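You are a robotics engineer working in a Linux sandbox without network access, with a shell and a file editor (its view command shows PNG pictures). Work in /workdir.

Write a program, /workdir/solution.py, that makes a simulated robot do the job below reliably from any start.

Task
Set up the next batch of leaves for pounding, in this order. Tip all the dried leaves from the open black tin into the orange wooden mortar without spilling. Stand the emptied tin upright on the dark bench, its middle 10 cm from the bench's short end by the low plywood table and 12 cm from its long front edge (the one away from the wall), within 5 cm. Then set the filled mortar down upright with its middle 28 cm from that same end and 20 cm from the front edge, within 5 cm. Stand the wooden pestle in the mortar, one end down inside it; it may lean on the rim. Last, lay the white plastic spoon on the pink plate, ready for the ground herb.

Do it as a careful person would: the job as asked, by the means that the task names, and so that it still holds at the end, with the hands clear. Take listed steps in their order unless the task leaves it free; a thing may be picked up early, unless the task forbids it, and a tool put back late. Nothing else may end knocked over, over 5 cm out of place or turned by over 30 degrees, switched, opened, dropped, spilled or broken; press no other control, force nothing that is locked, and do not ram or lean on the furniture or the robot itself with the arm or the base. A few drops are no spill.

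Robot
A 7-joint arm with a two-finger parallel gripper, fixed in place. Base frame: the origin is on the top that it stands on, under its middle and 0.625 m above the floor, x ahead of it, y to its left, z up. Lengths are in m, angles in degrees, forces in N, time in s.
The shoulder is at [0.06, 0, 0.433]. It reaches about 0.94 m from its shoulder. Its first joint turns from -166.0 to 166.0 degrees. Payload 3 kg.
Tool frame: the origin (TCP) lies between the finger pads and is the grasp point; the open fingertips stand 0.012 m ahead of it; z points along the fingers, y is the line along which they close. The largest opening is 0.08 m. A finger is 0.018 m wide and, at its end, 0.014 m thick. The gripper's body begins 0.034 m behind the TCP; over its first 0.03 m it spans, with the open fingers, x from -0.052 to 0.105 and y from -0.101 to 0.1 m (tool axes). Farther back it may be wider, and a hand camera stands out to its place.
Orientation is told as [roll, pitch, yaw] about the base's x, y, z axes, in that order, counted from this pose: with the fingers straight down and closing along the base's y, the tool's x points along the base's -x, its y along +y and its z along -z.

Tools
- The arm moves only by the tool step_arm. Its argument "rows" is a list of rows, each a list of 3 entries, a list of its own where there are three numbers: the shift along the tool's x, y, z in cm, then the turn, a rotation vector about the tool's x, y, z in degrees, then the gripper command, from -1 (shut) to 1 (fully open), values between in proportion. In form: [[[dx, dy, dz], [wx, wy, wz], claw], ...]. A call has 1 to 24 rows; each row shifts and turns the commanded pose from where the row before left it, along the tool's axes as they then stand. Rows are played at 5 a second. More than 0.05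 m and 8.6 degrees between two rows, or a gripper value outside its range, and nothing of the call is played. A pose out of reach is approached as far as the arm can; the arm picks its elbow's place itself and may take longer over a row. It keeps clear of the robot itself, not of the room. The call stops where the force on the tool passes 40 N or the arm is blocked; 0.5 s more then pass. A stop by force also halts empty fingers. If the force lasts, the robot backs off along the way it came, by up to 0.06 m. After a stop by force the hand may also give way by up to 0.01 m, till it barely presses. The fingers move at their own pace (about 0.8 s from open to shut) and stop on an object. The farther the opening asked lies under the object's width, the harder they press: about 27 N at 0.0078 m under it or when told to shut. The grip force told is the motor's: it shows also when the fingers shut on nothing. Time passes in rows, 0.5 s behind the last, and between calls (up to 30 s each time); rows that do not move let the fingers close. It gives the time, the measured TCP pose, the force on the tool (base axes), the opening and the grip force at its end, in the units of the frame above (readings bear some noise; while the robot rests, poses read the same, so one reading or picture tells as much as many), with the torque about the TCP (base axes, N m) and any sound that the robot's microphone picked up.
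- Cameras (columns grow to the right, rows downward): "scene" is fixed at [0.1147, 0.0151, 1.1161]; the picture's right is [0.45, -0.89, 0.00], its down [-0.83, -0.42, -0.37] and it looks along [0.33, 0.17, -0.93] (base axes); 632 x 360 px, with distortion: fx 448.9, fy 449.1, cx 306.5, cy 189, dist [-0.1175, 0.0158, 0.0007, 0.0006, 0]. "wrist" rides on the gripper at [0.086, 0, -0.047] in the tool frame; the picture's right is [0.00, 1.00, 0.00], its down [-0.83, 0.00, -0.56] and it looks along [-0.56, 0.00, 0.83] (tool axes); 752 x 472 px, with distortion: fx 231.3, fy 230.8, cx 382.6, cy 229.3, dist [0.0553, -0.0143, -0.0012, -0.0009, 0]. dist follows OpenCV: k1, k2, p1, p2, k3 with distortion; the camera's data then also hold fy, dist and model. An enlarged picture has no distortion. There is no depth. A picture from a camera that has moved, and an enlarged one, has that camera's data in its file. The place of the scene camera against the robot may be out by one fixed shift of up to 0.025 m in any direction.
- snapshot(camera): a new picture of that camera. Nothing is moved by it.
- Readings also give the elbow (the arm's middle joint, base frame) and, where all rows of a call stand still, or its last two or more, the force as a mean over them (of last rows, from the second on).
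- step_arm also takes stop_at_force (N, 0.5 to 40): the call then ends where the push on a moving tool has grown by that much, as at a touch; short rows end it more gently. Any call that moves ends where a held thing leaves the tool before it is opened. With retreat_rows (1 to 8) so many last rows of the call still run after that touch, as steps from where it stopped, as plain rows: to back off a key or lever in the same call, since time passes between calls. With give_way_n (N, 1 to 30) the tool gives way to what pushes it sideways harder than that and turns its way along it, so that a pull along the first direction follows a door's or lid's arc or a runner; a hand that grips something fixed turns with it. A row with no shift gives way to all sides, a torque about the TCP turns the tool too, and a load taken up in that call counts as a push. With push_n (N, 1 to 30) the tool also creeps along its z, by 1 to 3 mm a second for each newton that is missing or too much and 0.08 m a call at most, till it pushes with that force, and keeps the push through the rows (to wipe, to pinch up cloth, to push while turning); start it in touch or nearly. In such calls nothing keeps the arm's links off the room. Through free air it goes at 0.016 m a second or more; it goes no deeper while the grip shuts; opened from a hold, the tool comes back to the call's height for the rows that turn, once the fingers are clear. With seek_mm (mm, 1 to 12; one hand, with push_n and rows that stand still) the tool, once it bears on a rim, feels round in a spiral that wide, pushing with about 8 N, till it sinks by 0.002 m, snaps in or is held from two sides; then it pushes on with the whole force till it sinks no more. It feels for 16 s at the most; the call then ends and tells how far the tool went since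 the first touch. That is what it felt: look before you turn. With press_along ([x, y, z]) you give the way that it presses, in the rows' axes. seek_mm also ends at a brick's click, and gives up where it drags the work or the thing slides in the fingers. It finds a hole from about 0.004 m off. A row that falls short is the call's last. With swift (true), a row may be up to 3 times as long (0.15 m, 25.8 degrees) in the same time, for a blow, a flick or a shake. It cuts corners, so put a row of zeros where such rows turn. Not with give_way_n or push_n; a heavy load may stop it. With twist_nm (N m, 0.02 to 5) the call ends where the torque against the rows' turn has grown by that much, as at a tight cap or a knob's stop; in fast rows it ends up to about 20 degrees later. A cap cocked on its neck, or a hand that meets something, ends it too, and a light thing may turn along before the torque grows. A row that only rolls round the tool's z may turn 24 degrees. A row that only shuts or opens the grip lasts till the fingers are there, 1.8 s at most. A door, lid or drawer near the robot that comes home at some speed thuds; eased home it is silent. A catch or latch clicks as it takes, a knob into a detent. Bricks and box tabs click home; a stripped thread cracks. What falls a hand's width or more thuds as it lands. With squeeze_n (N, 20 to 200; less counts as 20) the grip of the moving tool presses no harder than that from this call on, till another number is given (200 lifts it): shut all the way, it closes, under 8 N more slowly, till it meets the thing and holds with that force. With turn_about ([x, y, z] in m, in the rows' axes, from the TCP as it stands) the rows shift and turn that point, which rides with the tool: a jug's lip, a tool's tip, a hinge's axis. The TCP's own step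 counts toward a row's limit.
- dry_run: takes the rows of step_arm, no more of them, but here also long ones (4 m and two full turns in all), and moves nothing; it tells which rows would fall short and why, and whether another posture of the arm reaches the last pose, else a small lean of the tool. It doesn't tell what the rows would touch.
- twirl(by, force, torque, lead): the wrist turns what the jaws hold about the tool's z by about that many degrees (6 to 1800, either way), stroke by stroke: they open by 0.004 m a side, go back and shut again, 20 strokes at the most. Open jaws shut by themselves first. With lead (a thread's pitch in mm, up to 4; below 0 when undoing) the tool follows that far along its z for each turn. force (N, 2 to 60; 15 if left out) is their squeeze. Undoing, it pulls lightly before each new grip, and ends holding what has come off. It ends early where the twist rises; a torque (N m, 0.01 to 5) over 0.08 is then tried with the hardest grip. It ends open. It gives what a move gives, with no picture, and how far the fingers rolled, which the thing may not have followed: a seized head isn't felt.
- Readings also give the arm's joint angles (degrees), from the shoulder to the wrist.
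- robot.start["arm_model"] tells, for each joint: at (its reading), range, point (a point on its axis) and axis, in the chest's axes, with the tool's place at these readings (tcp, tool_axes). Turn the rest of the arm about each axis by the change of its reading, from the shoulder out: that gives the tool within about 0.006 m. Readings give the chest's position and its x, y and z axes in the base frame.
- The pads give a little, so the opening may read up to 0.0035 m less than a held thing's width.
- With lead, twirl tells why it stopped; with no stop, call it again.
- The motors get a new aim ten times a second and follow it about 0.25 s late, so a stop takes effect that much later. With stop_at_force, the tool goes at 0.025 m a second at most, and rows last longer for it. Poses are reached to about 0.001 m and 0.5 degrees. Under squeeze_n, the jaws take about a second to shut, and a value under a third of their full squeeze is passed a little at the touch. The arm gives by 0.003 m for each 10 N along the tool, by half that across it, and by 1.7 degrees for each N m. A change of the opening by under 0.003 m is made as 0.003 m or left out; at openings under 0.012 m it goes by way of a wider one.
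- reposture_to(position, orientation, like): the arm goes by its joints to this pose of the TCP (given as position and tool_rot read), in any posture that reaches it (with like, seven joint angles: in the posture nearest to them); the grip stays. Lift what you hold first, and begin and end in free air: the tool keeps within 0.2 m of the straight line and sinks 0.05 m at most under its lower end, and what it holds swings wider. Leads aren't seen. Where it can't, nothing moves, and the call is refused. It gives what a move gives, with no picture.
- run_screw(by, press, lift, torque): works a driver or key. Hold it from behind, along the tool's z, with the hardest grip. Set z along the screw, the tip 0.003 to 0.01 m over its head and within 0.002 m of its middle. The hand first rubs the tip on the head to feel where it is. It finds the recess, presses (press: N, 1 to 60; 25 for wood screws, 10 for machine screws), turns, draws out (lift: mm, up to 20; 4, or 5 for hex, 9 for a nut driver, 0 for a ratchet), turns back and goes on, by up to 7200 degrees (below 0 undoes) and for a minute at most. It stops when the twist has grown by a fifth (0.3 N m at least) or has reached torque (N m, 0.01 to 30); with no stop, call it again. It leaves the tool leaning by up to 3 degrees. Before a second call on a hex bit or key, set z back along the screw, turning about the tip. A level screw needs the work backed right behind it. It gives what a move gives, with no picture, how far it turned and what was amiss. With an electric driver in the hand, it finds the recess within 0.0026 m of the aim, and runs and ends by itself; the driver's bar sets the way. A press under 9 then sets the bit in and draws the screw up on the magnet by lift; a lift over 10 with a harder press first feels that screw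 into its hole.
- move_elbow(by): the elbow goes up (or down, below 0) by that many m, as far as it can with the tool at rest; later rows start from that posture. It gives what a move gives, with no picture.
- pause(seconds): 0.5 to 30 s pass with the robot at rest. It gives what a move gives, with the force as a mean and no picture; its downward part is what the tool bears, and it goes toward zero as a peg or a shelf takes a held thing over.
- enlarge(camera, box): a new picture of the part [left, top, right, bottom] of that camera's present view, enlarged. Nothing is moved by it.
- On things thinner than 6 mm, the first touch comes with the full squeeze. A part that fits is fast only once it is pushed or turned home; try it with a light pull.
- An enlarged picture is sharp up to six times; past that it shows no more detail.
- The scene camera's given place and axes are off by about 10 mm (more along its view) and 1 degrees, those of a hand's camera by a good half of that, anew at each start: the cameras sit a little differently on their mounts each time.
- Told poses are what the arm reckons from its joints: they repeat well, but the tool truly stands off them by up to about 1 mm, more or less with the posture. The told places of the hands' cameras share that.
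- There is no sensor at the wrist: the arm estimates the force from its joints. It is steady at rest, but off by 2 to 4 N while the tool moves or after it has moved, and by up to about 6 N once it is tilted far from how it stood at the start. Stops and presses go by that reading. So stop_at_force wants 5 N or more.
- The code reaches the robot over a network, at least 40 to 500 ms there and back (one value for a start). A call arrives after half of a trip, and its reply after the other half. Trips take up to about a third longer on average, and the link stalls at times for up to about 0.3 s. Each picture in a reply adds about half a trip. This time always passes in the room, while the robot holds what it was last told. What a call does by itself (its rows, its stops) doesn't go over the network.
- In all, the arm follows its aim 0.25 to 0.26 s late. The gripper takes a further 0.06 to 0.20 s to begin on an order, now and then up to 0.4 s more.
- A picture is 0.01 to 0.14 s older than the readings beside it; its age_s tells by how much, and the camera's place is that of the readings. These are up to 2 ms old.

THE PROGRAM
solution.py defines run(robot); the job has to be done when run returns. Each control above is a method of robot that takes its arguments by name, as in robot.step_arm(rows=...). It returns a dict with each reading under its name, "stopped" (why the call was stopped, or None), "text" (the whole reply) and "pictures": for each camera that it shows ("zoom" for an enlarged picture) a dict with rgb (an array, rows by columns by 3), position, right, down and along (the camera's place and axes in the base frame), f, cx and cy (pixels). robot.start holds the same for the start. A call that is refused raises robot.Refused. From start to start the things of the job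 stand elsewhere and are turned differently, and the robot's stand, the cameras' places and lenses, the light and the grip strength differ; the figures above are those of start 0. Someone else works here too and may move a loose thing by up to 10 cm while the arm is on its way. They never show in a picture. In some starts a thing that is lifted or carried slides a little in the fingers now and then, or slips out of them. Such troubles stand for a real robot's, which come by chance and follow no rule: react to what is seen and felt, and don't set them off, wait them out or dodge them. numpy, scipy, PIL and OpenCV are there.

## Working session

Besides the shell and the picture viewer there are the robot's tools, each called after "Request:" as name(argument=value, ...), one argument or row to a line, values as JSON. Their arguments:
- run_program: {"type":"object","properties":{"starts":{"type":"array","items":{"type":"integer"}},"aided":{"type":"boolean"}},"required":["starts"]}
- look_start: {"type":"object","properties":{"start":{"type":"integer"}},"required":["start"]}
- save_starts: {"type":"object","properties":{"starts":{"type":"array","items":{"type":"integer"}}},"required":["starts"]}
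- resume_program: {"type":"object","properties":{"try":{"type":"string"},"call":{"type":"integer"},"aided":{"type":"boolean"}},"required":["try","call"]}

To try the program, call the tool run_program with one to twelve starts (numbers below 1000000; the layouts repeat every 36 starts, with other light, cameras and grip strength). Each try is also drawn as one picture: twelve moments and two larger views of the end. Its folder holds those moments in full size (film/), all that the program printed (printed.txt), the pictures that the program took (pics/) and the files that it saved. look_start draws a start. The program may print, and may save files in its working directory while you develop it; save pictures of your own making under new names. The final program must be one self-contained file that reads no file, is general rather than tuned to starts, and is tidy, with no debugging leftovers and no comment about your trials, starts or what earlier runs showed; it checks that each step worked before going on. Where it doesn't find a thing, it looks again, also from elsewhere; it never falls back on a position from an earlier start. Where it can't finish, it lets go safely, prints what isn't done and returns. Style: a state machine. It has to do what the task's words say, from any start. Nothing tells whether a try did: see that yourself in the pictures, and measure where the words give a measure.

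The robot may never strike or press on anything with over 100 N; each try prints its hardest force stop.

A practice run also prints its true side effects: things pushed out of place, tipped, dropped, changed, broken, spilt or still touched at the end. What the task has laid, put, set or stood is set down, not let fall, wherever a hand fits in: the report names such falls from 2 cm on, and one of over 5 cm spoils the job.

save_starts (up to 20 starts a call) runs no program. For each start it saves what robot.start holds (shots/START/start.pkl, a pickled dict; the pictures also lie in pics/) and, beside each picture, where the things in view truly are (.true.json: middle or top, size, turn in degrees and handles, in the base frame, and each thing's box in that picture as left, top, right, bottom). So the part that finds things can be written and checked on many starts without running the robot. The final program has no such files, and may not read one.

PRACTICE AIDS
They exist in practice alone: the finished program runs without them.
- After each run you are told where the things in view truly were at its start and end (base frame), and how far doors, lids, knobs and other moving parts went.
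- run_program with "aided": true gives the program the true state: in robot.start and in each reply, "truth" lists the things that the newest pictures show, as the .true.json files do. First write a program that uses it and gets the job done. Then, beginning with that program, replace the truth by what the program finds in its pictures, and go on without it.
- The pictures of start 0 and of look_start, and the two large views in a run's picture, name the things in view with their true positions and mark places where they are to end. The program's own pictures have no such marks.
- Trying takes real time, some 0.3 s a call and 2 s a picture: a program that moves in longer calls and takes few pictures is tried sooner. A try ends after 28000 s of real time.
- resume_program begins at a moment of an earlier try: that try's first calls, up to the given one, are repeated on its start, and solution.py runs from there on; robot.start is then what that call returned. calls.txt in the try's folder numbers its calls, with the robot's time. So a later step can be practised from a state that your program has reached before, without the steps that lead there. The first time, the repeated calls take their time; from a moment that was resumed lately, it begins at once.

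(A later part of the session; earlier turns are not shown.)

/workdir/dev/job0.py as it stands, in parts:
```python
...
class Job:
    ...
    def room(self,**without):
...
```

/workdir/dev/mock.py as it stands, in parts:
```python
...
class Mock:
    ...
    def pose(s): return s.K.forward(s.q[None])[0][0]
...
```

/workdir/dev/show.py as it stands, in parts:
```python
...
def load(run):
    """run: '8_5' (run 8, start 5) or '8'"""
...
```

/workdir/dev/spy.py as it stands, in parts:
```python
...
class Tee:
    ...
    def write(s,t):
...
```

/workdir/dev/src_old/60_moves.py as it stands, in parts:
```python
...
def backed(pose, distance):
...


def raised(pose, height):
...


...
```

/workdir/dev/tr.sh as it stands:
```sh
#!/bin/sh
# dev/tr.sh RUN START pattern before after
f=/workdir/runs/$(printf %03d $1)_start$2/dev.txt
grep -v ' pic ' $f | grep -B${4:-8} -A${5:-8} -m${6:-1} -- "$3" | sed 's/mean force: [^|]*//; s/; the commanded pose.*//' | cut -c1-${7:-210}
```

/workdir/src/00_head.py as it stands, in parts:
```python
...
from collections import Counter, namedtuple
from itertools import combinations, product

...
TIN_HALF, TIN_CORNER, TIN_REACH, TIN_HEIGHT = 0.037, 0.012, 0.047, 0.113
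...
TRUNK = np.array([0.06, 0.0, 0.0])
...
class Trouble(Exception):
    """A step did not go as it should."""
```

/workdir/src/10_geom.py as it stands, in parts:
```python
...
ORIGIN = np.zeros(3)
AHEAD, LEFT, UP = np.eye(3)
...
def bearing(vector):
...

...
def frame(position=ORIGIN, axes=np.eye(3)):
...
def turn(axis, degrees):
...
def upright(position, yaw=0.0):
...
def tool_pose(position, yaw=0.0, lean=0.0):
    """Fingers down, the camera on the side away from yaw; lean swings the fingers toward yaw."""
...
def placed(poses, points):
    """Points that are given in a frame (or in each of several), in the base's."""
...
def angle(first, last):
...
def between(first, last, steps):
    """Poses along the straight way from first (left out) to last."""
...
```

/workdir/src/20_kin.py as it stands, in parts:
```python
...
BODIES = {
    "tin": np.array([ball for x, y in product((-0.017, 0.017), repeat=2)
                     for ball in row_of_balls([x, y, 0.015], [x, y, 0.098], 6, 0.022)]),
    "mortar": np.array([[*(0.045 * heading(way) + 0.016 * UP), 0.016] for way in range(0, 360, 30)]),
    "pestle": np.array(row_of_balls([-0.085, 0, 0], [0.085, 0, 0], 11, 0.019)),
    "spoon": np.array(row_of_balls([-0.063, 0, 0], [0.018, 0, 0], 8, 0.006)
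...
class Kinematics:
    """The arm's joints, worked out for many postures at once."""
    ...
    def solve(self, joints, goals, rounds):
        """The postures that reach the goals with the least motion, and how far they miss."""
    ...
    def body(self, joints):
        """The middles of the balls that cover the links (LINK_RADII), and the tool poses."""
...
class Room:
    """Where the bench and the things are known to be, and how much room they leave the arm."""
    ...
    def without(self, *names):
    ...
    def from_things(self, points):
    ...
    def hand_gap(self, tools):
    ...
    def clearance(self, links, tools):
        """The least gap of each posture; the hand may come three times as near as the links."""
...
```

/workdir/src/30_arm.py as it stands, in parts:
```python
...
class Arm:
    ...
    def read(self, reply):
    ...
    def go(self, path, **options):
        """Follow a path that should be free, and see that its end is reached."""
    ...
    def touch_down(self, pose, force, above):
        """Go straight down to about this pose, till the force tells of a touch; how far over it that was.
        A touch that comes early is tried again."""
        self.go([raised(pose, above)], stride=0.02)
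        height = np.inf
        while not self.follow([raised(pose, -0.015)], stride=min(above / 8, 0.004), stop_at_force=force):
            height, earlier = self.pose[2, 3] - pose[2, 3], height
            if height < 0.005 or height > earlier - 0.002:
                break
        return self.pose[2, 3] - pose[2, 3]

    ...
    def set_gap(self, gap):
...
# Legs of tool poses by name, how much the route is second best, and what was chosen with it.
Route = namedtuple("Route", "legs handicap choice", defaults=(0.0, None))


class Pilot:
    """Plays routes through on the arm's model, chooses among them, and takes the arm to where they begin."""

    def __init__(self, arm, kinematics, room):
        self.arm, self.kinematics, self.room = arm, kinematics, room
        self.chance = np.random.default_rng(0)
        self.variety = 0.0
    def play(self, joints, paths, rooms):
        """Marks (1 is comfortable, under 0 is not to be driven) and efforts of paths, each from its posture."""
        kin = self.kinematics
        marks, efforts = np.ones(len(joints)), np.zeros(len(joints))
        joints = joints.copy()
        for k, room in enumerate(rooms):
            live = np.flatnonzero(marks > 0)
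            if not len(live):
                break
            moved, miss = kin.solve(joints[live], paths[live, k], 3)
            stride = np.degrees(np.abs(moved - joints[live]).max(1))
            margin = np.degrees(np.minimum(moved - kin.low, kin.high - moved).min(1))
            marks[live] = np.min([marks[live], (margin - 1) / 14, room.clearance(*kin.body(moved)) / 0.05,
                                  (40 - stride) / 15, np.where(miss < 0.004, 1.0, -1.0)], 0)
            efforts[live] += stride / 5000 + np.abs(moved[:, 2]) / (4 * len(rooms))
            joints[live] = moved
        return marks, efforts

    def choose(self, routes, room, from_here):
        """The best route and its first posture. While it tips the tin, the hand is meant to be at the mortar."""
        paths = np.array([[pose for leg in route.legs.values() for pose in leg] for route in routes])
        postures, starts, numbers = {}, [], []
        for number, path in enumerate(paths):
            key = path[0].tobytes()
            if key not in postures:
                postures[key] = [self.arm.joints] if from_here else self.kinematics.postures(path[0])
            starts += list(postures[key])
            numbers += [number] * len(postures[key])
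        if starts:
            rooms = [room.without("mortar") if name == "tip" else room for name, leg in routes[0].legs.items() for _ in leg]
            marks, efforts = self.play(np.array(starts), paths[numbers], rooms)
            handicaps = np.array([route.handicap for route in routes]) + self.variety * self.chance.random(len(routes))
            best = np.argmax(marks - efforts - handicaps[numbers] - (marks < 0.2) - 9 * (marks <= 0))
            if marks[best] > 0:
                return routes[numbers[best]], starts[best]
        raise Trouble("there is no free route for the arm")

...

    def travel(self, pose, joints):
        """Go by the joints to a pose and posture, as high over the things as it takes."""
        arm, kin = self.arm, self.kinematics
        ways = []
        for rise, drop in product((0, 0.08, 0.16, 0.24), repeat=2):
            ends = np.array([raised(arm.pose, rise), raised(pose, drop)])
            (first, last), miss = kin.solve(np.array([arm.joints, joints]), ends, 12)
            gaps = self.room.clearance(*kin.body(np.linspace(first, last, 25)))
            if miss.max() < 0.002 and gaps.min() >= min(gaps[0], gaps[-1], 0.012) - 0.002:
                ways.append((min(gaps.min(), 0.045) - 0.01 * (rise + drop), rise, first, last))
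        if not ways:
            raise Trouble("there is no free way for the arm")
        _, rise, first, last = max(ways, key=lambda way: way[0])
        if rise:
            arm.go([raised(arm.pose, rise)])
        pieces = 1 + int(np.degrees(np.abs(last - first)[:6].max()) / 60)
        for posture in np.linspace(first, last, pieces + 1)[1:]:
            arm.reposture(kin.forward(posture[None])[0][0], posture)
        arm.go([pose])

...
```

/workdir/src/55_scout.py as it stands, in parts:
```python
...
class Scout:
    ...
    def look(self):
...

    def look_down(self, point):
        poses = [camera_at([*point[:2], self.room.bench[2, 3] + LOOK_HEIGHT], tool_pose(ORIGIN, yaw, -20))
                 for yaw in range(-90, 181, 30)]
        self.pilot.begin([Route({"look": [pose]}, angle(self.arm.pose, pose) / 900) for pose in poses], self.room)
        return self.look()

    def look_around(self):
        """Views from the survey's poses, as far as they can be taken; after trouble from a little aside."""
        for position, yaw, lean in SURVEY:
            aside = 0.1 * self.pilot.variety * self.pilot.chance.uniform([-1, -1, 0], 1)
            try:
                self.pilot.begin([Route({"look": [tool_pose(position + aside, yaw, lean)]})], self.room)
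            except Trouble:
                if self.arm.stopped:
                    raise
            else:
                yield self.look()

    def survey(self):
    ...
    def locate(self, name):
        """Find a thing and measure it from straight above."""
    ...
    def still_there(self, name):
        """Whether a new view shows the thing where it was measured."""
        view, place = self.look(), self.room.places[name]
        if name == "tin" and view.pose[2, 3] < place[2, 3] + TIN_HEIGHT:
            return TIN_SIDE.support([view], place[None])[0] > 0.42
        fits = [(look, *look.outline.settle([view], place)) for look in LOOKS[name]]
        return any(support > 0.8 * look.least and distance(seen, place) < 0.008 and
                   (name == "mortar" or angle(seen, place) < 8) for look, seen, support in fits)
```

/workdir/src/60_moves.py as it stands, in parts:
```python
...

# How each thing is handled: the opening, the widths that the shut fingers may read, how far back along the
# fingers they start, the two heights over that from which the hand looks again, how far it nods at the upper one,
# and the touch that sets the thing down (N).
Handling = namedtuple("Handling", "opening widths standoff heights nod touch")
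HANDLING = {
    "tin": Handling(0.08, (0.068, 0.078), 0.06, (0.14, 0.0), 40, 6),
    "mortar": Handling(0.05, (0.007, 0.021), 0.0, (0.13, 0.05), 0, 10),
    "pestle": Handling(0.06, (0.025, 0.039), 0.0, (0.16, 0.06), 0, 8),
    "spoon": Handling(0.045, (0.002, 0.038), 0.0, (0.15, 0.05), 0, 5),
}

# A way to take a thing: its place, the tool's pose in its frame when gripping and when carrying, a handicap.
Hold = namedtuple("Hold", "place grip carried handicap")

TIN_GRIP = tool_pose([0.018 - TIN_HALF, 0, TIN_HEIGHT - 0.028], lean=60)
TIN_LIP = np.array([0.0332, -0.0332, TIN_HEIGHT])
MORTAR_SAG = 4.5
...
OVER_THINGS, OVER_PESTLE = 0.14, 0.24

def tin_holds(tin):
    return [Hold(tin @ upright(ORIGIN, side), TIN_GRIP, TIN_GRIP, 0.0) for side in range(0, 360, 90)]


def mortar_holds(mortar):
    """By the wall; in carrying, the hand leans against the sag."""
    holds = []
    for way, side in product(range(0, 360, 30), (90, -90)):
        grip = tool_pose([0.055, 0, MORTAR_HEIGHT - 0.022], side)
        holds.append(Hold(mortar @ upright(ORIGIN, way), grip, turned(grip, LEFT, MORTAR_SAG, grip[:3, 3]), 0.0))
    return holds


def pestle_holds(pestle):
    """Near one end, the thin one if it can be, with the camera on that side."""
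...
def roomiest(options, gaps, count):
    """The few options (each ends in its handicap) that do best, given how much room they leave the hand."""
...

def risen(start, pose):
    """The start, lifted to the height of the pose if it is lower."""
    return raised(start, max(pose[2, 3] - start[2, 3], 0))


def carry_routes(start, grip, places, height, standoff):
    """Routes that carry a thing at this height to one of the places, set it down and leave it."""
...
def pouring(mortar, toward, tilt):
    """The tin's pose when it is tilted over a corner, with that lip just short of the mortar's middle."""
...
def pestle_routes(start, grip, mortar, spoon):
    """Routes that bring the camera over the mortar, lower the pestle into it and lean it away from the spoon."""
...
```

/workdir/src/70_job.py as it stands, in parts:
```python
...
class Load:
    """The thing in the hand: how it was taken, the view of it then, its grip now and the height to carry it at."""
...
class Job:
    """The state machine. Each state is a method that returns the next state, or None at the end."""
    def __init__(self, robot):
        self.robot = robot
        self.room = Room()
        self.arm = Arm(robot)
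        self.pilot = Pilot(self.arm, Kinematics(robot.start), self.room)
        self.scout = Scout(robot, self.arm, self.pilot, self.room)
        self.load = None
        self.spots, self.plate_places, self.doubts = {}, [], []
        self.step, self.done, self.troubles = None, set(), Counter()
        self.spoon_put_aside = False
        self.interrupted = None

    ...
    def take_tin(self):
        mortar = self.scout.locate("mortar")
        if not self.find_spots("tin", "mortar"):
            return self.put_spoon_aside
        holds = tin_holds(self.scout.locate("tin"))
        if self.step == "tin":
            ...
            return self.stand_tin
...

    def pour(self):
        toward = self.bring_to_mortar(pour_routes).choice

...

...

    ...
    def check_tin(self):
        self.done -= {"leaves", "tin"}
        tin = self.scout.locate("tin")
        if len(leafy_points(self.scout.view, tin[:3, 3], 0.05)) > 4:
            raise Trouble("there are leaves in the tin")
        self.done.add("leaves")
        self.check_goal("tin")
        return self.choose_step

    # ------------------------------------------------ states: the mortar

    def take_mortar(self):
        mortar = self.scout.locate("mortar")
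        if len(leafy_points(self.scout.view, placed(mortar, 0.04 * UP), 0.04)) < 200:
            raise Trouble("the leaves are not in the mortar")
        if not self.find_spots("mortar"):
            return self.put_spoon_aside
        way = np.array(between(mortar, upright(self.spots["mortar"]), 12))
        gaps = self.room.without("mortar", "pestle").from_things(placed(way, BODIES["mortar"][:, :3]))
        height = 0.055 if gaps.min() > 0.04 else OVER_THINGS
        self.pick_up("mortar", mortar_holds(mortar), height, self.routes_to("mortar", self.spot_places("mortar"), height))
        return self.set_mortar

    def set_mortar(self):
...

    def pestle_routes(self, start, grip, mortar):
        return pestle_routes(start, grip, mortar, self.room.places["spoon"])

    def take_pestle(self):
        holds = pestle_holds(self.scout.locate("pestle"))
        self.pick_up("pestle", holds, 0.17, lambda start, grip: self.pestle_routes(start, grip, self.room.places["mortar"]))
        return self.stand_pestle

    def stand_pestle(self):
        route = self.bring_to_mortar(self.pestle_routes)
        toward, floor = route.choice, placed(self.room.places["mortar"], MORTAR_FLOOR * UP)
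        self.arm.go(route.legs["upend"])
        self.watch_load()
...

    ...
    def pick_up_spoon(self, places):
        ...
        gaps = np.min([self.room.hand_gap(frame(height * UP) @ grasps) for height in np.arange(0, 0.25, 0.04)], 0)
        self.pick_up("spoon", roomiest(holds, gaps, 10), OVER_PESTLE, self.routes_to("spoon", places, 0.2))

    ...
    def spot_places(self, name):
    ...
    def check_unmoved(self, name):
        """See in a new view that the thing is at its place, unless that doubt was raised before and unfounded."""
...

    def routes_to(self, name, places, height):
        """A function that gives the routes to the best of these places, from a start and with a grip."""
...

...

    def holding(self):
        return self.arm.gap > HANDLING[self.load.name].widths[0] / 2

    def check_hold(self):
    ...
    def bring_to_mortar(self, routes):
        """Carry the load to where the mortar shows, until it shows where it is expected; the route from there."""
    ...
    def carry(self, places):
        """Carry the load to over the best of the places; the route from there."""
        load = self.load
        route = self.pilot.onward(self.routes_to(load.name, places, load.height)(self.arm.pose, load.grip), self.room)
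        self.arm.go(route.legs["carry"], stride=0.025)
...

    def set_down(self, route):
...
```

```bash
cd /workdir
dev/tr.sh 11 51 "stops so far" 5 3; dev/tr.sh 11 51 "left the tool" 2 3; grep -h '!!' runs/011_*/dev.txt | grep -v 'pestle' | cut -c1-170 | head -20; for s in 37 38 39 44 45 46 48 49 50 51; do echo $s $(grep -h 'play n[0-9]* ' runs/011_start$s/dev.txt | awk '{print $3"/"$4"/"$6}' | head -8) $(grep -h -m1 'settle TIN_RIM' runs/011_start$s/dev.txt); done
```

```text
  > settle SPOON_ON_PINK d12.2 a5 s0.09
   #139 take_spoon.pick_up step22 t274 p[0.3465, 0.3107, 0.1857] F[-0.7, -0.8, -2.3] gap 0.0449/0 q[46, 10, 1, 152, -1, 18, 20] 
  > settle SPOON d5.5 a0 s0.86
  > settle SPOON_ON_PINK d10.3 a4 s0.11
   #141 take_spoon.pick_up.touch_down step3 t276 p[0.3464, 0.3112, 0.1479] F[0.0, -1.0, -1.3] gap 0.0449/0 q[46, 17, 1, 150, -1, 13, 19] 
   #142 take_spoon.pick_up.touch_down step19 t279 p[0.3468, 0.3109, 0.1367] F[-0.9, -1.2, -1.8] gap 0.0449/0 q[46, 19, 1, 150, -1, 11, 19] stops so far: 1, the hardest at 40 N | stopped in row 11: the force on 
  > touch_down 0.6 mm
   #143 take_spoon.pick_up step2 t280 p[0.3468, 0.3108, 0.1376] F[-1.1, -0.6, -1.9] gap 0.0449/0 q[46, 19, 1, 150, -1, 12, 19] stops so far: 1, the hardest at 40 N
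   #144 take_spoon.pick_up.set_gap step2 t281 p[0.3468, 0.3108, 0.1375] F[-0.9, -0.6, -1.8] gap 0.0068/35 q[46, 19, 1, 150, -1, 12, 19] | stops so far: 1, the hardest at 40 N
   #94 take_pestle.pick_up.set_gap step2 t190 p[0.5663, 0.1763, 0.1408] F[0.0, 0.5, -1.2] gap 0.0320/35 q[60, 37, -35, 127, 1, 27, 103] 
   !! #95 wooden pestle [0.578, 0.137, 0.142] -> [0.576, 0.14, 0.142] yaw -74.0 tilt 6 rel [-0.01  -0.     0.083] was [-0.039  0.001  0.013]
   #95 take_pestle.pick_up step11 t192 p[0.5657, 0.1767, 0.2162] F[-0.8, 1.3, -2.7] gap 0.0000/27 q[66, 26, -42, 129, -4, 35, 104] stopped in row 5: the held thing left the tool
take_pestle: the arm was stopped: stopped in row 5: the held thing left the tool
   #96 recover.set_gap step2 t193 p[0.566, 0.1768, 0.2156] F[-1.2, 1.6, -2.5] gap 0.0000/28 q[66, 26, -42, 128, -4, 35, 104] 
  > play n12 ok12 best 0.98
   !! #43 dried leaf tin [0.618, 0.407, 0.181] -> [0.618, 0.407, 0.318] yaw -152.0 tilt 2 rel [ 0.018 -0.     0.032] was [ 0.015 -0.     0.031]
   !! #74 wooden mortar [0.377, 0.156, 0.181] -> [0.378, 0.156, 0.23] yaw -180.0 tilt 1 rel [0.    0.05  0.043] was [-0.     0.052  0.033]
   !! #73 wooden mortar [0.377, 0.156, 0.181] -> [0.378, 0.157, 0.234] yaw -179.0 tilt 1 rel [-0.     0.05   0.037] was [-0.     0.053  0.034]
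   !! #47 dried leaf tin [0.426, 0.103, 0.301] -> [0.384, 0.141, 0.318] yaw -175.0 tilt 136 rel [0.012 0.    0.034] was [0.016 0.    0.031]
   !! #73 wooden mortar [0.377, 0.155, 0.181] -> [0.376, 0.155, 0.233] yaw -179.0 tilt 1 rel [-0.001  0.05   0.039] was [-0.     0.053  0.033]
   !! #73 wooden mortar [0.376, 0.154, 0.181] -> [0.378, 0.156, 0.181] yaw 180.0 tilt 0 rel [-0.     0.051  0.034] was [0.001 0.055 0.032]
   !! #74 wooden mortar [0.378, 0.156, 0.181] -> [0.379, 0.156, 0.233] yaw 180.0 tilt 1 rel [-0.     0.049  0.038] was [-0.     0.051  0.034]
   !! #75 wooden mortar [0.377, 0.154, 0.181] -> [0.377, 0.154, 0.234] yaw -179.0 tilt 1 rel [0.    0.05  0.038] was [0.    0.052 0.033]
   !! #73 wooden mortar [0.377, 0.155, 0.181] -> [0.378, 0.154, 0.233] yaw -180.0 tilt 2 rel [0.    0.05  0.039] was [-0.     0.052  0.035]
   !! #73 wooden mortar [0.378, 0.155, 0.181] -> [0.379, 0.156, 0.234] yaw -179.0 tilt 1 rel [-0.     0.05   0.037] was [-0.     0.053  0.033]
   !! #74 wooden mortar [0.378, 0.155, 0.181] -> [0.378, 0.155, 0.233] yaw -179.0 tilt 1 rel [-0.     0.05   0.038] was [-0.     0.052  0.034]
   !! #51 dried leaf tin [0.382, 0.15, 0.321] -> [0.421, 0.105, 0.323] yaw -90.0 tilt 6 rel [0.014 0.    0.035] was [ 0.016 -0.     0.032]
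   !! #74 wooden mortar [0.378, 0.154, 0.181] -> [0.375, 0.153, 0.222] yaw -180.0 tilt 2 rel [0.    0.053 0.048] was [-0.     0.052  0.033]
   !! #75 wooden mortar [0.375, 0.153, 0.222] -> [0.534, 0.371, 0.216] yaw 120.0 tilt 1 rel [0.    0.05  0.056] was [0.    0.053 0.048]
37 n466/ok67/0.88 n13/ok10/1.00 n26/ok8/0.80 n4080/ok737/1.00 n17/ok11/1.00 n988/ok97/0.88 n26/ok10/0.73 n2970/ok443/1.00 > settle TIN_RIM d0.0 a0 s0.58
38 n570/ok120/0.88 n12/ok11/1.00 n26/ok6/0.67 n4080/ok722/1.00 n17/ok11/1.00 n988/ok97/0.88 n26/ok10/0.79 n2981/ok288/1.00 > settle TIN_RIM d0.7 a0 s0.75
39 n561/ok46/0.88 n14/ok11/1.00 n27/ok8/1.00 n4046/ok729/1.00 n17/ok11/1.00 n988/ok97/0.95 n26/ok9/0.97 n2863/ok436/1.00 > settle TIN_RIM d0.3 a1 s0.59
44 n566/ok71/0.88 n14/ok11/1.00 n26/ok8/0.87 n4080/ok737/1.00 n17/ok11/1.00 n962/ok97/0.91 n26/ok10/0.80 n2959/ok287/1.00 > settle TIN_RIM d0.3 a0 s0.57
45 n396/ok56/0.88 n16/ok11/1.00 n26/ok8/0.80 n4063/ok723/1.00 n17/ok11/1.00 n988/ok99/0.76 n26/ok10/0.77 n2959/ok525/1.00 > settle TIN_RIM d0.5 a0 s0.65
46 n390/ok0/-0.01 n12/ok6/1.00 n390/ok0/-0.01 n12/ok6/1.00 n390/ok0/-0.00 n12/ok6/1.00 n390/ok0/-0.00 n12/ok12/1.00
48 n499/ok66/0.88 n13/ok10/1.00 n26/ok8/0.89 n4080/ok737/1.00 n17/ok11/1.00 n988/ok96/0.87 n26/ok10/0.77 n2352/ok219/1.00 > settle TIN_RIM d0.2 a1 s0.62
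49 n517/ok62/0.88 n11/ok11/1.00 n27/ok8/0.77 n4080/ok759/1.00 n17/ok11/1.00 n988/ok99/0.97 n26/ok10/0.97 n2542/ok362/1.00 > settle TIN_RIM d0.4 a0 s0.67
50 n619/ok69/0.88 n11/ok11/1.00 n26/ok8/0.88 n4046/ok738/1.00 n17/ok11/1.00 n988/ok98/0.97 n26/ok10/0.97 n2860/ok434/1.00 > settle TIN_RIM d0.5 a0 s0.68
51 n435/ok66/0.88 n14/ok11/1.00 n27/ok7/1.00 n4080/ok757/1.00 n17/ok11/1.00 n988/ok97/0.88 n12/ok12/0.98 n962/ok97/0.62 > settle TIN_RIM d0.4 a0 s0.55
```

```bash
cd /workdir; grep -h '!!\|follow_' runs/011_start51/dev.txt | cut -c1-170; grep -h -A1 'take_spoon.pick_up.touch_down' runs/01[01]_*/dev.txt | grep '> touch' | awk '{printf $3" "}'; echo
cat > dev/cover.py <<'E'
import glob,pickle,sys,time
for f in sorted(glob.glob('/workdir/src/*.py')): exec(compile(open(f).read(),f,'exec'))
np.set_printoptions(precision=3,suppress=True,linewidth=170)
class Got(Exception): pass
class Rob:
    class Refused(Exception): pass
    def __init__(s,n=0): s.start=pickle.load(open(f'/workdir/shots/{n}/start.pkl','rb'))
def world(tin=(.6,.4,0),mortar=(.376,.154),spoon=(.36,.3,-60),pestle=(.577,.137,106),plate=(.55,-.075),n=0):
    j=Job(Rob(n)); j.room.bench=upright([.251,.574,.124])
    j.room.places.update(tin=upright([*tin[:2],.124],tin[2]),mortar=upright([*mortar,.124]),spoon=upright([*spoon[:2],.124],spoon[2]),
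        pestle=upright([*pestle[:2],.141],pestle[2]),plate=upright([*plate,.124],-7))
    j.scout.locate=lambda name:j.room.places[name]; j.scout.glance=lambda name:None
    play=j.pilot.play
    def p(*a):
        r=play(*a); j.last=(a,r); return r
    j.pilot.play=p
    def begin(routes,room):
        j.route,j.q=j.pilot.choose(routes,room,False); raise Got
    j.pilot.begin=begin
    return j
def mark(j,state):
    try: r=state()
    except Got: return j.last[1][0].max()
    except Trouble: return -1
    return r
if __name__=='__main__':
    for y in (.52,.46,.38,.3):
        for x in (.32,.45,.6,.68,.74,.8):
            ms=[]
            for yaw in range(0,90,15):
                j=world(tin=(x,y,yaw),spoon=(.4,.27,0) if x<.5 and y>.3 else (.36,.3,-60) if x>.5 else (.4,.36,0)); j.step='leaves'; j.spoon_put_aside=True; ms.append(mark(j,j.take_tin))
            print(x,y,np.array(ms),flush=True)
E
time python dev/cover.py
```

```text
  > follow_tin d[-2.9  0.   1.3] a3
  > follow_tin d[-0.1  0.   0.3] a1
   !! #51 dried leaf tin [0.382, 0.15, 0.321] -> [0.421, 0.105, 0.323] yaw -90.0 tilt 6 rel [0.014 0.    0.035] was [ 0.016 -0.     0.032]
  > follow_tin d[-2.9  0.   1.3] a2
  > follow_tin d[ 2.6  0.  -0. ] a4
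   !! #74 wooden mortar [0.378, 0.154, 0.181] -> [0.375, 0.153, 0.222] yaw -180.0 tilt 2 rel [0.    0.053 0.048] was [-0.     0.052  0.033]
   !! #75 wooden mortar [0.375, 0.153, 0.222] -> [0.534, 0.371, 0.216] yaw 120.0 tilt 1 rel [0.    0.05  0.056] was [0.    0.053 0.048]
   !! #95 wooden pestle [0.578, 0.137, 0.142] -> [0.576, 0.14, 0.142] yaw -74.0 tilt 6 rel [-0.01  -0.     0.083] was [-0.039  0.001  0.013]
  > follow_pestle d[-6.  0.  0.] a0
  > follow_pestle d[-6.  0.  0.] a0
   !! #123 wooden pestle [0.553, 0.356, 0.247] -> [0.559, 0.35, 0.241] yaw 138.0 tilt 61 rel [-0.04   0.001  0.022] was [-0.04   0.     0.013]
0.7 0.3 1.1 0.5 0.0 0.7 -0.1 -0.2 -0.3 1.0 0.0 0.0 0.6 0.7 0.6 
0.32 0.52 [0.882 0.882 0.882 0.882 0.882 0.882]
0.45 0.52 [-1.     0.882  0.882  0.882  0.882  0.882]
0.6 0.52 [ 0.882  0.882  0.882  0.882 -1.    -1.   ]
0.68 0.52 [ 0.882  0.882 -1.    -1.    -1.     0.882]
0.74 0.52 [ 0.882 -1.    -1.    -1.    -1.     0.882]
0.8 0.52 [-1 -1 -1 -1 -1 -1]
0.32 0.46 [0.882 0.882 0.882 0.882 0.882 0.882]
0.45 0.46 [-1.     0.882  0.882  0.882  0.882  0.882]
0.6 0.46 [ 0.882  0.882  0.882  0.882 -1.    -1.   ]
0.68 0.46 [ 0.882  0.882  0.882 -1.    -1.     0.882]
0.74 0.46 [ 0.882  0.882 -1.    -1.    -1.     0.882]
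0.8 0.46 [-1.    -1.    -1.    -1.    -1.     0.882]
0.32 0.38 [0.882 0.882 0.882 0.882 0.882 0.882]
0.45 0.38 [0.882 0.048 0.776 0.882 0.882 0.882]
0.6 0.38 [ 0.882  0.882  0.882  0.882 -1.    -1.   ]
0.68 0.38 [ 0.882  0.882  0.882 -1.    -1.     0.882]
0.74 0.38 [ 0.882  0.882 -1.    -1.    -1.     0.882]
0.8 0.38 [ 0.882 -1.    -1.    -1.     0.882  0.882]
0.32 0.3 [0.164 0.132 0.882 0.882 0.882 0.812]
0.45 0.3 [0.882 0.882 0.882 0.882 0.882 0.882]
0.6 0.3 [ 0.078  0.077  0.208  0.882  0.882 -1.   ]
0.68 0.3 [ 0.155  0.077  0.208 -1.    -1.     0.786]
0.74 0.3 [ 0.155  0.077 -1.    -1.     0.882  0.786]
0.8 0.3 [ 0.155 -1.    -1.    -1.     0.882  0.786]
real	0m54.576s
user	0m54.323s
sys	0m0.247s
```

```bash
cd /workdir; cat >> dev/cover.py <<'E'
def why(j,names=None):
    """for each distinct first pose: the furthest step any posture reached and why it failed there"""
    (joints,paths,rooms),_=j.last; kin=j.pilot.kinematics; joints=joints.copy(); n=len(joints); fail=np.full(n,len(rooms)); msg=['ok']*n
    for k,room in enumerate(rooms):
        moved,miss=kin.solve(joints,paths[:,k],3); stride=np.degrees(np.abs(moved-joints).max(1)); mg=np.degrees(np.minimum(moved-kin.low,kin.high-moved))
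        links,tools=kin.body(moved); cl=room.clearance(links,tools); hg=room.hand_gap(tools)
        for i in range(n):
            if fail[i]==len(rooms):
                m=[]
                if mg[i].min()<=1: m.append('limit q%d'%(mg[i].argmin()+1))
                if cl[i]<=0: m.append('hand' if hg[i]<=0 else 'link')
                if stride[i]>=40: m.append('stride')
                if miss[i]>=.004: m.append('miss')
                if m: fail[i]=k; msg[i]=' '.join(m)+' '+str(np.degrees(moved[i]).round().astype(int))
        joints=moved
    keys={}
    for i in range(n): keys.setdefault(paths[i,0].tobytes(),[]).append(i)
    for idx in keys.values():
        i=max(idx,key=lambda i:fail[i]); print('  heading %4.0f'%bearing(paths[i,4,:3,2]),'n',len(idx),'furthest',fail[i],'of',len(rooms),msg[i],Counter((int(fail[i]),msg[i].split('[')[0]) for i in idx).most_common(3))
E
cat > dev/c1.py <<'E'
exec(open('/workdir/dev/cover.py').read().replace("__name__=='__main__'","0"))
print(np.degrees(world().pilot.kinematics.low),np.degrees(world().pilot.kinematics.high))
for t in [(.672,.479,-36),(.6,.46,60),(.45,.46,0),(.74,.38,45),(.8,.52,15),(.6,.3,15)]:
    j=world(tin=t); j.step='leaves'; j.spoon_put_aside=True; print(t,mark(j,j.take_tin)); why(j)
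E
python dev/c1.py
```

```text
[-164.  -99. -164.    6. -164.  -33. -209.] [164.  99. 164. 174. 164. 179. 119.]
(0.672, 0.479, -36) -1
  heading  -36 n 210 furthest 21 of 30 limit q7 miss [110  72 -91 117  26  96 119] [((3, 'limit q7 miss '), 84), ((3, 'limit q7 '), 21), ((9, 'miss '), 17)]
  heading   54 n 180 furthest 3 of 30 limit q6 [  3  50  30 115 -23 -33 -16] [((1, 'miss '), 108), ((2, 'miss '), 54), ((3, 'limit q6 '), 18)]
(0.6, 0.46, 60) -1
  heading   60 n 187 furthest 3 of 30 limit q6 link miss [  0  45  30 127 -31 -33 -14] [((1, 'miss '), 119), ((3, 'limit q6 link miss '), 34), ((3, 'limit q6 link '), 17)]
  heading  150 n 110 furthest 2 of 30 miss [-151  -77  156   21   61  113 -124] [((2, 'miss '), 110)]
  heading  -30 n 210 furthest 21 of 30 limit q7 miss [110  71 -91 117  26  96 119] [((2, 'limit q7 miss '), 84), ((2, 'limit q7 '), 21), ((3, 'limit q7 miss '), 21)]
(0.45, 0.46, 0) -1
  heading    0 n 231 furthest 3 of 30 limit q7 link miss [134  54 -72 135 -49  12 119] [((1, 'miss '), 105), ((2, 'link '), 42), ((2, 'limit q7 miss '), 42)]
  heading   90 n 165 furthest 2 of 30 miss [ -31   31   76  138   62    8 -116] [((1, 'miss '), 105), ((2, 'miss '), 45), ((1, 'stride miss '), 15)]
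  heading  180 n 110 furthest 3 of 30 miss [-138  -76  154   32   57  127 -146] [((3, 'miss '), 110)]
  heading  -90 n 68 furthest 3 of 30 limit q7 miss [  64   87   24    6  -56  136 -209] [((3, 'limit q7 miss '), 34), ((2, 'limit q7 '), 34)]
(0.74, 0.38, 45) -1
  heading   45 n 198 furthest 3 of 30 limit q6 [ -5  50  29 114 -23 -33 -15] [((1, 'miss '), 108), ((2, 'miss '), 54), ((3, 'limit q6 '), 18)]
  heading  -45 n 200 furthest 21 of 30 limit q7 miss [110  71 -91 117  26  95 119] [((3, 'limit q7 miss '), 80), ((9, 'miss '), 21), ((12, 'limit q6 miss '), 14)]
(0.8, 0.52, 15) -1
  heading   15 n 200 furthest 23 of 30 limit q2 link miss [-54 -99  80 138  60  85 119] [((1, 'miss '), 120), ((9, 'miss '), 29), ((9, 'stride miss '), 20)]
(0.6, 0.3, 15) 0.07742876653018288
  heading   15 n 220 furthest 1 of 30 miss [-72 -10 102 146 -17   0  34] [((1, 'miss '), 120), ((1, 'stride miss '), 100)]
  heading  105 n 154 furthest 30 of 30 ok [((30, 'ok'), 69), ((2, 'link '), 28), ((1, 'link '), 14)]
  heading -165 n 120 furthest 1 of 30 miss [-143  -66  142   33   36  121 -177] [((1, 'miss '), 120)]
  heading  -75 n 90 furthest 16 of 30 limit q7 miss [ 97  57 -72 101   4  98 119] [((10, 'link '), 20), ((0, 'limit q7 '), 18), ((2, 'limit q7 miss '), 18)]
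```

```bash
cd /workdir; cat dev/pour_study.py | cut -c1-220; cat > dev/c2.py <<'E'
exec(open('/workdir/dev/cover.py').read().replace("__name__=='__main__'","0").replace("paths[:,k],3)","paths[:,k],6)"))
_s=Kinematics.solve
Kinematics.solve=lambda s,j,g,r:_s(s,j,g,6 if r==3 else r)
for lean in (60,50,45):
    TIN_GRIP = tool_pose([0.018 - TIN_HALF, 0, TIN_HEIGHT - 0.028], lean=lean)
    # gap between hand and mortar during the pour
    m=upright([.376,.154,.124]); room=Room(upright([.251,.574,.124]),{'mortar':m})
    print('lean',lean,'hand gap',np.array([room.hand_gap((pouring(m,120,t)@TIN_GRIP)[None])[0] for t in range(0,151,15)]))
    for t in [(.672,.479,-36),(.6,.46,60),(.45,.46,0),(.74,.38,45),(.8,.52,15),(.6,.3,15)]:
        j=world(tin=t); j.step='leaves'; j.spoon_put_aside=True; print(t,mark(j,j.take_tin)); 
        if lean!=45: why(j)
E
python dev/c2.py | cut -c1-190
```

```text
import pickle,time,json
for f in ('00_head','10_geom','20_kin'): exec(open(f'src/{f}.py').read())
st=pickle.load(open('shots/1/start.pkl','rb')); K=Kinematics(st); P=Planner(K)
bench=upright([.25,.575,.124]); M=np.array([.376,.154,.125])
G=tool_pose([-.019,0,.085],0,60)
def pour(az,side,last=150):
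    e=heading(side); reach=.037 if side==0 else .047
    out=[]
    for ph in np.arange(0,last+1,15):
        R=turn(UP,az-side)@turn(np.cross(UP,e),ph)
        lip=M+UP*(.111+.012+.125*max(0,np.cos(np.radians(ph))))-.02*heading(az)
        out.append(frame(lip-R@(reach*e+UP*.113),R)@G)
    return out
for az in range(-180,180,20):
    s=''
    for side in (-45,0,45):
        p=pour(az,side); n,m,q=P.choose([p],[Room(bench)]*len(p))
        s+=' | %5.2f %s'%(m,np.degrees(q).round().astype(int) if m>0 else ' '*30)
    print(az,s)
lean 60 hand gap [0.046 0.07  0.096 0.091 0.077 0.06  0.041 0.041 0.038 0.025 0.009]
(0.672, 0.479, -36) 0.11557826891452834
  heading  -36 n 210 furthest 21 of 30 limit q7 miss [110  74 -92 117  28  97 119] [((3, 'limit q7 miss '), 84), ((12, 'limit q6 miss '), 23), ((3, 'limit q7 '), 21)]
  heading   54 n 180 furthest 30 of 30 ok [((2, 'stride '), 72), ((3, 'limit q6 miss '), 36), ((3, 'limit q6 '), 36)]
(0.6, 0.46, 60) -1
  heading   60 n 187 furthest 3 of 30 limit q6 link miss [ -1  46  31 127 -31 -33 -15] [((2, 'stride '), 102), ((3, 'limit q6 link miss '), 51), ((3, 'limit q6 link '), 17)]
  heading  150 n 110 furthest 2 of 30 miss [-146  -63  160   46   53  106 -133] [((2, 'miss '), 110)]
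  heading  -30 n 210 furthest 21 of 30 limit q7 miss [110  73 -92 117  27  96 119] [((2, 'limit q7 miss '), 84), ((2, 'limit q7 '), 21), ((3, 'limit q7 miss '), 21)]
(0.45, 0.46, 0) 0.49969270573943686
  heading    0 n 231 furthest 3 of 30 limit q7 link miss [136  57 -72 136 -41  10 119] [((2, 'limit q7 miss '), 147), ((2, 'link '), 42), ((1, 'link '), 21)]
  heading   90 n 165 furthest 30 of 30 ok [((30, 'ok'), 62), ((3, 'link '), 45), ((1, 'stride '), 15)]
  heading  180 n 110 furthest 3 of 30 limit q4 stride miss [-147  -89  162    6   57  133 -134] [((3, 'miss '), 55), ((3, 'limit q4 stride miss '), 33), ((3, 'stride miss '), 22)]
  heading  -90 n 68 furthest 2 of 30 limit q7 [  53   75   35   25  -54  127 -209] [((2, 'limit q7 '), 34), ((2, 'limit q7 miss '), 34)]
(0.74, 0.38, 45) 0.11857539096105399
  heading   45 n 198 furthest 30 of 30 ok [((2, 'stride '), 72), ((3, 'limit q6 miss '), 36), ((3, 'limit q6 '), 36)]
  heading  -45 n 200 furthest 21 of 30 limit q7 miss [110  73 -92 117  27  96 119] [((3, 'limit q7 miss '), 80), ((12, 'limit q6 miss '), 23), ((10, 'limit q7 miss '), 16)]
(0.8, 0.52, 15) -1
  heading   15 n 200 furthest 23 of 30 limit q2 link miss [-54 -99  81 138  59  84 119] [((3, 'limit q7 stride miss '), 20), ((3, 'stride '), 20), ((9, 'stride '), 20)]
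(0.6, 0.3, 15) 0.07741625540199026
  heading   15 n 220 furthest 3 of 30 limit q6 link miss [-88 -50 126 149   6 -33  47] [((1, 'stride '), 100), ((3, 'limit q6 link miss '), 40), ((2, 'limit q7 stride miss '), 40)]
  heading  105 n 154 furthest 30 of 30 ok [((30, 'ok'), 72), ((2, 'link '), 28), ((12, 'limit q5 miss '), 16)]
  heading -165 n 120 furthest 1 of 30 stride miss [-152  -76  149   10   36  129 -170] [((1, 'stride miss '), 120)]
  heading  -75 n 90 furthest 16 of 30 limit q7 [ 97  57 -73 101   5  98 119] [((10, 'link '), 20), ((0, 'limit q7 '), 18), ((2, 'limit q7 miss '), 18)]
lean 50 hand gap [0.063 0.087 0.104 0.091 0.077 0.059 0.036 0.034 0.031 0.017 0.   ]
(0.672, 0.479, -36) 0.3902910633554446
  heading  -36 n 210 furthest 21 of 30 limit q7 miss [115  70 -95 123  32  89 119] [((3, 'limit q7 miss '), 42), ((12, 'limit q7 miss '), 23), ((3, 'limit q7 '), 21)]
  heading   54 n 180 furthest 30 of 30 ok [((3, 'stride '), 72), ((10, 'link '), 20), ((3, 'limit q3 stride '), 18)]
(0.6, 0.46, 60) 0.05878505534068949
  heading   60 n 187 furthest 30 of 30 ok [((3, 'stride '), 85), ((10, 'link '), 21), ((0, 'limit q1 '), 17)]
  heading  150 n 110 furthest 3 of 30 miss [-147  -69  160   42   57  106 -133] [((3, 'miss '), 110)]
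  heading  -30 n 210 furthest 21 of 30 limit q7 miss [115  70 -95 123  32  89 119] [((3, 'limit q7 miss '), 63), ((2, 'limit q7 miss '), 21), ((2, 'limit q7 '), 21)]
(0.45, 0.46, 0) 1.0
  heading    0 n 231 furthest 3 of 30 limit q7 miss [ 17  26  49 130 -96  59 119] [((3, 'limit q7 miss '), 147), ((2, 'link '), 42), ((3, 'limit q7 link miss '), 21)]
  heading   90 n 165 furthest 30 of 30 ok [((30, 'ok'), 63), ((3, 'link '), 30), ((10, 'stride '), 14)]
  heading  180 n 110 furthest 30 of 30 ok [((30, 'ok'), 70), ((16, 'link '), 6), ((17, 'link '), 6)]
  heading  -90 n 68 furthest 3 of 30 miss [  53   75   30   30  -50  125 -207] [((3, 'miss '), 34), ((3, 'limit q7 miss '), 34)]
(0.74, 0.38, 45) 0.055899687556032474
  heading   45 n 180 furthest 30 of 30 ok [((3, 'stride '), 72), ((10, 'link '), 24), ((3, 'limit q3 stride '), 18)]
  heading  -45 n 200 furthest 21 of 30 limit q7 miss [115  70 -95 123  32  89 119] [((3, 'limit q7 miss '), 40), ((12, 'limit q7 miss '), 24), ((3, 'limit q7 '), 20)]
(0.8, 0.52, 15) -1Traceback (most recent call last):
  File "/workdir/dev/c2.py", line 11, in <module>
    if lean!=45: why(j)
                 ~~~^^^
  File "<string>", line 35, in why
AttributeError: 'Job' object has no attribute 'last'
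```

```bash
cd /workdir; cat > dev/ed.py <<'E'
def sub(f,a,b):
    f='/workdir/src/'+f; s=open(f).read(); assert s.count(a)==1,(f,a,s.count(a)); open(f,'w').write(s.replace(a,b))
def cut(f,a,z,b):
    """replace from a up to (not including) z"""
    f='/workdir/src/'+f; s=open(f).read(); assert s.count(a)==1,(f,a,s.count(a)); i=s.index(a); k=s.index(z,i+1); open(f,'w').write(s[:i]+b+s[k:])
E
python - <<'E'
exec(open('/workdir/dev/ed.py').read())
sub('30_arm.py','paths[live, k], 3)','paths[live, k], 4)')
sub('30_arm.py','if height < 0.005 or height > earlier - 0.002:','if height < min(above / 3, 0.005) or height > earlier - 0.002:')
cut('30_arm.py','    def choose(self, routes, room, from_here):','    def travel(','''    def choose(self, routes, room, from_here=False):
        """The best route, its first posture and its mark. While it tips the tin, the hand is meant to be at the mortar."""
        paths = np.array([[pose for leg in route.legs.values() for pose in leg] for route in routes])
        postures, starts, numbers = {}, [], []
        for number, path in enumerate(paths):
            key = path[0].tobytes()
            if key not in postures:
                postures[key] = [self.arm.joints] if from_here else self.kinematics.postures(path[0])
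            starts += list(postures[key])
            numbers += [number] * len(postures[key])
        if not starts:
            return Plan(None, None, -1.0)
        rooms = [room.without("mortar") if name == "tip" else room for name, leg in routes[0].legs.items() for _ in leg]
        marks, efforts = self.play(np.array(starts), paths[numbers], rooms)
        handicaps = np.array([route.handicap for route in routes]) + self.variety * self.chance.random(len(routes))
        best = np.argmax(marks - efforts - handicaps[numbers] - (marks < 0.2) - 9 * (marks <= 0))
        return Plan(routes[numbers[best]], starts[best], marks[best])

    def onward(self, routes, room):
        """The best of the routes that go on from the arm's present posture."""
        return drivable(self.choose(routes, room, from_here=True))

    def begin(self, plan):
        """Go to the first pose and posture of a plan; its route."""
        route = drivable(plan)
        self.travel(next(iter(route.legs.values()))[0], plan.joints)
        return route

''')
sub('30_arm.py','''defaults=(0.0, None))
''','''defaults=(0.0, None))
Plan = namedtuple("Plan", "route joints mark")


def drivable(plan):
    if plan.mark <= 0:
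        raise Trouble("there is no free route for the arm")
    return plan.route
''')
sub('55_scout.py','''        self.pilot.begin([Route({"look": [pose]}, angle(self.arm.pose, pose) / 900) for pose in poses], self.room)
        return self.look()
''','''        return self.look_from(poses)
''')
sub('55_scout.py','''    def look_down(self, point):''','''    def look_from(self, poses):
        routes = [Route({"look": [pose]}, angle(self.arm.pose, pose) / 900) for pose in poses]
        self.pilot.begin(self.pilot.choose(routes, self.room))
        return self.look()

    def look_down(self, point):''')
sub('55_scout.py','''                self.pilot.begin([Route({"look": [tool_pose(position + aside, yaw, lean)]})], self.room)
            except Trouble:
                if self.arm.stopped:
                    raise
            else:
                yield self.look()
''','''                yield self.look_from([tool_pose(position + aside, yaw, lean)])
            except Trouble:
                if self.arm.stopped:
                    raise
''')
sub('55_scout.py','view.pose[2, 3] < place[2, 3] + TIN_HEIGHT:','view.pose[2, 3] < place[2, 3] + TIN_HEIGHT + 0.03:')
cut('60_moves.py','# How each thing is handled','# A way to take','''# How each thing is handled: the opening, the widths that the shut fingers may read, how far back along
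# the fingers they start, the heights over that from which they look again, and the touch that sets it down (N).
Handling = namedtuple("Handling", "opening widths standoff heights touch")
HANDLING = {
    "tin": Handling(0.08, (0.068, 0.078), 0.06, (0.14, 0.0), 6),
    "mortar": Handling(0.05, (0.007, 0.021), 0.0, (0.135, 0.055), 10),
    "pestle": Handling(0.06, (0.025, 0.039), 0.0, (0.16, 0.06), 8),
    "spoon": Handling(0.045, (0.002, 0.038), 0.0, (0.15, 0.05), 5),
}

''')
sub('60_moves.py','''TIN_GRIP = tool_pose([0.018 - TIN_HALF, 0, TIN_HEIGHT - 0.028], lean=60)
''','''POURING_GRIP = tool_pose([0.018 - TIN_HALF, 0, TIN_HEIGHT - 0.028], lean=60)
STEEP_GRIP = tool_pose([0.028 - TIN_HALF, 0, TIN_HEIGHT - 0.024], lean=15)
''')
sub('60_moves.py','''def tin_holds(tin):
    return [Hold(tin @ upright(ORIGIN, side), TIN_GRIP, TIN_GRIP, 0.0) for side in range(0, 360, 90)]
''','''def tin_holds(tin, *grips):
    return [Hold(tin @ upright(ORIGIN, side), grip, grip, 0.0) for side, grip in product(range(0, 360, 90), grips)]
''')
sub('60_moves.py','MORTAR_HEIGHT - 0.022], side)','MORTAR_HEIGHT - 0.028], side)')
sub('60_moves.py','''def risen(start, pose):''','''def handy_places(room):
    """Places on the front of the bench, short of its goal, where the tin turns a face to the pouring hand."""
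    spots = placed(room.bench, [[x, y, 0] for x, y in product((0.2, 0.26, 0.32, 0.38), (-0.08, -0.14, -0.2))])
    others = [place[:3, 3] for name, place in room.places.items() if name != "tin"]
    gaps = np.linalg.norm(spots[:, None] - others, axis=-1).min(1)
    return [(upright(spot, bearing(spot - TRUNK) + 75 + side), 5 * max(0.24 - gap, 0))
            for spot, gap in zip(spots, gaps) if gap > 0.135 for side in range(0, 360, 90)]


def mortar_lift(room, spot):
    """The least height at which the mortar passes over what is in its way, even if it slides in the fingers."""
    way = placed(np.array(between(room.places["mortar"], upright(spot), 12)), BODIES["mortar"][:, :3])
    return next((height for height in (0.05, 0.08)
                 if room.without("mortar").from_things(way + (height - 0.025) * UP).min() > 0.03), 0.16)


def pick_routes(handling, holds, height, onward):
    """Routes that look down on a thing, take it by one of the holds, lift it, and go on as onward(start, grip) does."""
    routes = []
    for hold in holds:
        grasp, lifted = hold.place @ hold.grip, raised(hold.place @ hold.carried, height)
        high, low = (raised(backed(grasp, handling.standoff), each) for each in handling.heights)
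        high = high @ frame(ORIGIN, turn(LEFT, max(np.degrees(np.arcsin(-grasp[2, 0])) - 20, 0)))
        legs = {"look": [high], "approach": between(high, low, 4), "enter": [grasp], "lift": between(grasp, lifted, 3)}
        routes += [Route({**legs, **later.legs}, hold.handicap + later.handicap, hold) for later in onward(lifted, hold.carried)]
    return routes


def risen(start, pose):''')
cut('70_job.py','''        holds = tin_holds(self.scout.locate("tin"))''','    def pour(self):','''        tin = self.scout.locate("tin")
        if self.step == "tin":
            self.pick_up("tin", self.plan_to("tin", tin_holds(tin, POURING_GRIP, STEEP_GRIP), self.spot_places("tin"), OVER_THINGS))
            return self.stand_tin
        plan = self.plan("tin", tin_holds(tin, POURING_GRIP), OVER_THINGS, partial(pour_routes, mortar=mortar))
        if plan.mark <= 0 or plan.mark < 0.3 and not self.troubles["leaves"]:
            return self.fetch_tin
        self.pick_up("tin", plan)
        return self.pour

    def fetch_tin(self):
        """The arm can't pour with any hold on the tin as it stands, so stand it where it can."""
        if self.tin_fetched > self.troubles["leaves"]:
            raise Trouble("there is no good route for pouring")
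        self.tin_fetched += 1
        places = handy_places(self.room)
        self.pick_up("tin", self.plan_to("tin", tin_holds(self.room.places["tin"], POURING_GRIP, STEEP_GRIP), places, OVER_THINGS))
        self.set_down(self.carry(places))
        return self.take_tin

''')
sub('70_job.py','self.spoon_put_aside = False','self.spoon_put_aside, self.tin_fetched = False, 0')
cut('70_job.py','''        way = np.array(between(mortar''','        return self.set_mortar','''        height = mortar_lift(self.room, self.spots["mortar"])
        self.pick_up("mortar", self.plan_to("mortar", mortar_holds(mortar), self.spot_places("mortar"), height))
''')
cut('70_job.py','''    def pestle_routes(self, start''','        toward, floor =','''    def take_pestle(self):
        holds, places = pestle_holds(self.scout.locate("pestle")), self.room.places
        onward = partial(pestle_routes, mortar=places["mortar"], spoon=places["spoon"])
        self.pick_up("pestle", self.plan("pestle", holds, 0.17, onward))
        return self.stand_pestle

    def stand_pestle(self):
        route = self.bring_to_mortar(partial(pestle_routes, spoon=self.room.places["spoon"]))
''')
sub('70_job.py','''self.pick_up("spoon", roomiest(holds, gaps, 10), OVER_PESTLE, self.routes_to("spoon", places, 0.2))''','''self.pick_up("spoon", self.plan_to("spoon", roomiest(holds, gaps, 10), places, OVER_PESTLE))''')
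cut('70_job.py','    def routes_to(self, name, places, height):','    def holding(self):','''    def routes_to(self, start, grip, name, places, height):
        """Routes that carry a thing from a start to those of the places that leave the hand most room."""
        gaps = self.room.without(name).hand_gap(np.array([place @ grip for place, _ in places]).reshape(-1, 4, 4))
        return carry_routes(start, grip, roomiest(places, gaps, 18), height, HANDLING[name].standoff)

    def plan(self, name, holds, height, onward):
        """The plan that takes a thing by the hold that suits its onward routes best."""
        return self.pilot.choose(pick_routes(HANDLING[name], holds, height, onward), self.room.without(name))

    def plan_to(self, name, holds, places, height):
        return self.plan(name, holds, height, partial(self.routes_to, name=name, places=places, height=height))

    def pick_up(self, name, plan):
        """Take a thing as planned, watching it on the way there."""
        handling, arm = HANDLING[name], self.arm
        legs, _, hold = self.pilot.begin(plan)
        self.room.places[name], grasp = hold.place, legs["enter"][0]
        arm.set_gap(handling.opening)
        self.check_unmoved(name)
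        arm.go(legs["approach"], stride=0.005, stop_at_force=12)
        self.check_unmoved(name)
        arm.go([raised(grasp, 0.004) if name == "spoon" else grasp], stride=0.005, stop_at_force=12)
        if name == "spoon":
            arm.touch_down(grasp, handling.touch, 0.004)
            arm.go([raised(arm.pose, 0.001)])
        arm.set_gap(0)
        if not handling.widths[0] < arm.gap < handling.widths[1]:
            raise Trouble(f"the fingers did not close on the {name}")
        height = legs["lift"][-1][2, 3] - grasp[2, 3]
        self.load = Load(name, hold, self.scout.look() if name == "tin" else None, height)
        del self.room.places[name]
        arm.go(legs["lift"], stride=0.018)
        self.check_hold()

''')
sub('70_job.py','''self.routes_to(load.name, places, load.height)(self.arm.pose, load.grip)''','''self.routes_to(self.arm.pose, load.grip, load.name, places, load.height)''')
sub('00_head.py','from itertools import','from functools import partial\nfrom itertools import')
s=open('/workdir/dev/cover.py').read()
s=s.replace('''    def begin(routes,room):
        j.route,j.q=j.pilot.choose(routes,room,False); raise Got''','''    def begin(plan):
        j.planned=plan; raise Got''').replace('return j.last[1][0].max()','return j.planned.mark').replace("paths[:,k],3)","paths[:,k],4)").replace('    return r\nif','    return 10+mark(j,r)\nif')
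open('/workdir/dev/cover.py','w').write(s)
E
time python dev/cover.py
```

```text
0.32 0.52 [0.882 0.882 0.882 0.882 0.882 0.882]
0.45 0.52 [0.819 0.882 0.882 0.882 0.882 0.882]
0.6 0.52 [0.882 0.882 0.882 0.882 0.494 0.882]
0.68 0.52 [ 0.882  0.882 11.    11.     0.882  0.882]
0.74 0.52 [ 0.882 11.    11.    11.     0.882  0.882]
0.8 0.52 [10.66  10.699 10.706  0.397  0.882  9.   ]
0.32 0.46 [0.882 0.882 0.882 0.882 0.882 0.882]
0.45 0.46 [0.882 0.882 0.882 0.882 0.882 0.882]
0.6 0.46 [0.882 0.882 0.882 0.882 0.677 0.882]
0.68 0.46 [ 0.882  0.882  0.882 11.     0.882  0.882]
0.74 0.46 [ 0.882  0.882 11.     0.324  0.882  0.882]
0.8 0.46 [10.79  10.723 10.255  0.514  0.882  0.882]
0.32 0.38 [0.882 0.882 0.882 0.882 0.882 0.882]
0.45 0.38 [0.882 0.507 0.776 0.882 0.882 0.882]
0.6 0.38 [0.882 0.882 0.882 0.882 0.578 0.505]
0.68 0.38 [ 0.882  0.882  0.882 11.     0.882  0.882]
0.74 0.38 [ 0.882  0.882 11.     0.558  0.882  0.882]
0.8 0.38 [ 0.882 11.    11.     0.858  0.882  0.882]
0.32 0.3 [10.405 10.423  0.882  0.882  0.882  0.812]
0.45 0.3 [0.882 0.882 0.882 0.882 0.882 0.882]
0.6 0.3 [11.    11.    11.     0.882  0.882 11.   ]
0.68 0.3 [11.    11.    11.     0.422  0.882  0.786]
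0.74 0.3 [11.    11.    11.     0.828  0.882  0.786]
0.8 0.3 [11.    11.    11.     0.882  0.882  0.786]
real	1m54.277s
user	1m51.101s
sys	0m0.316s
```

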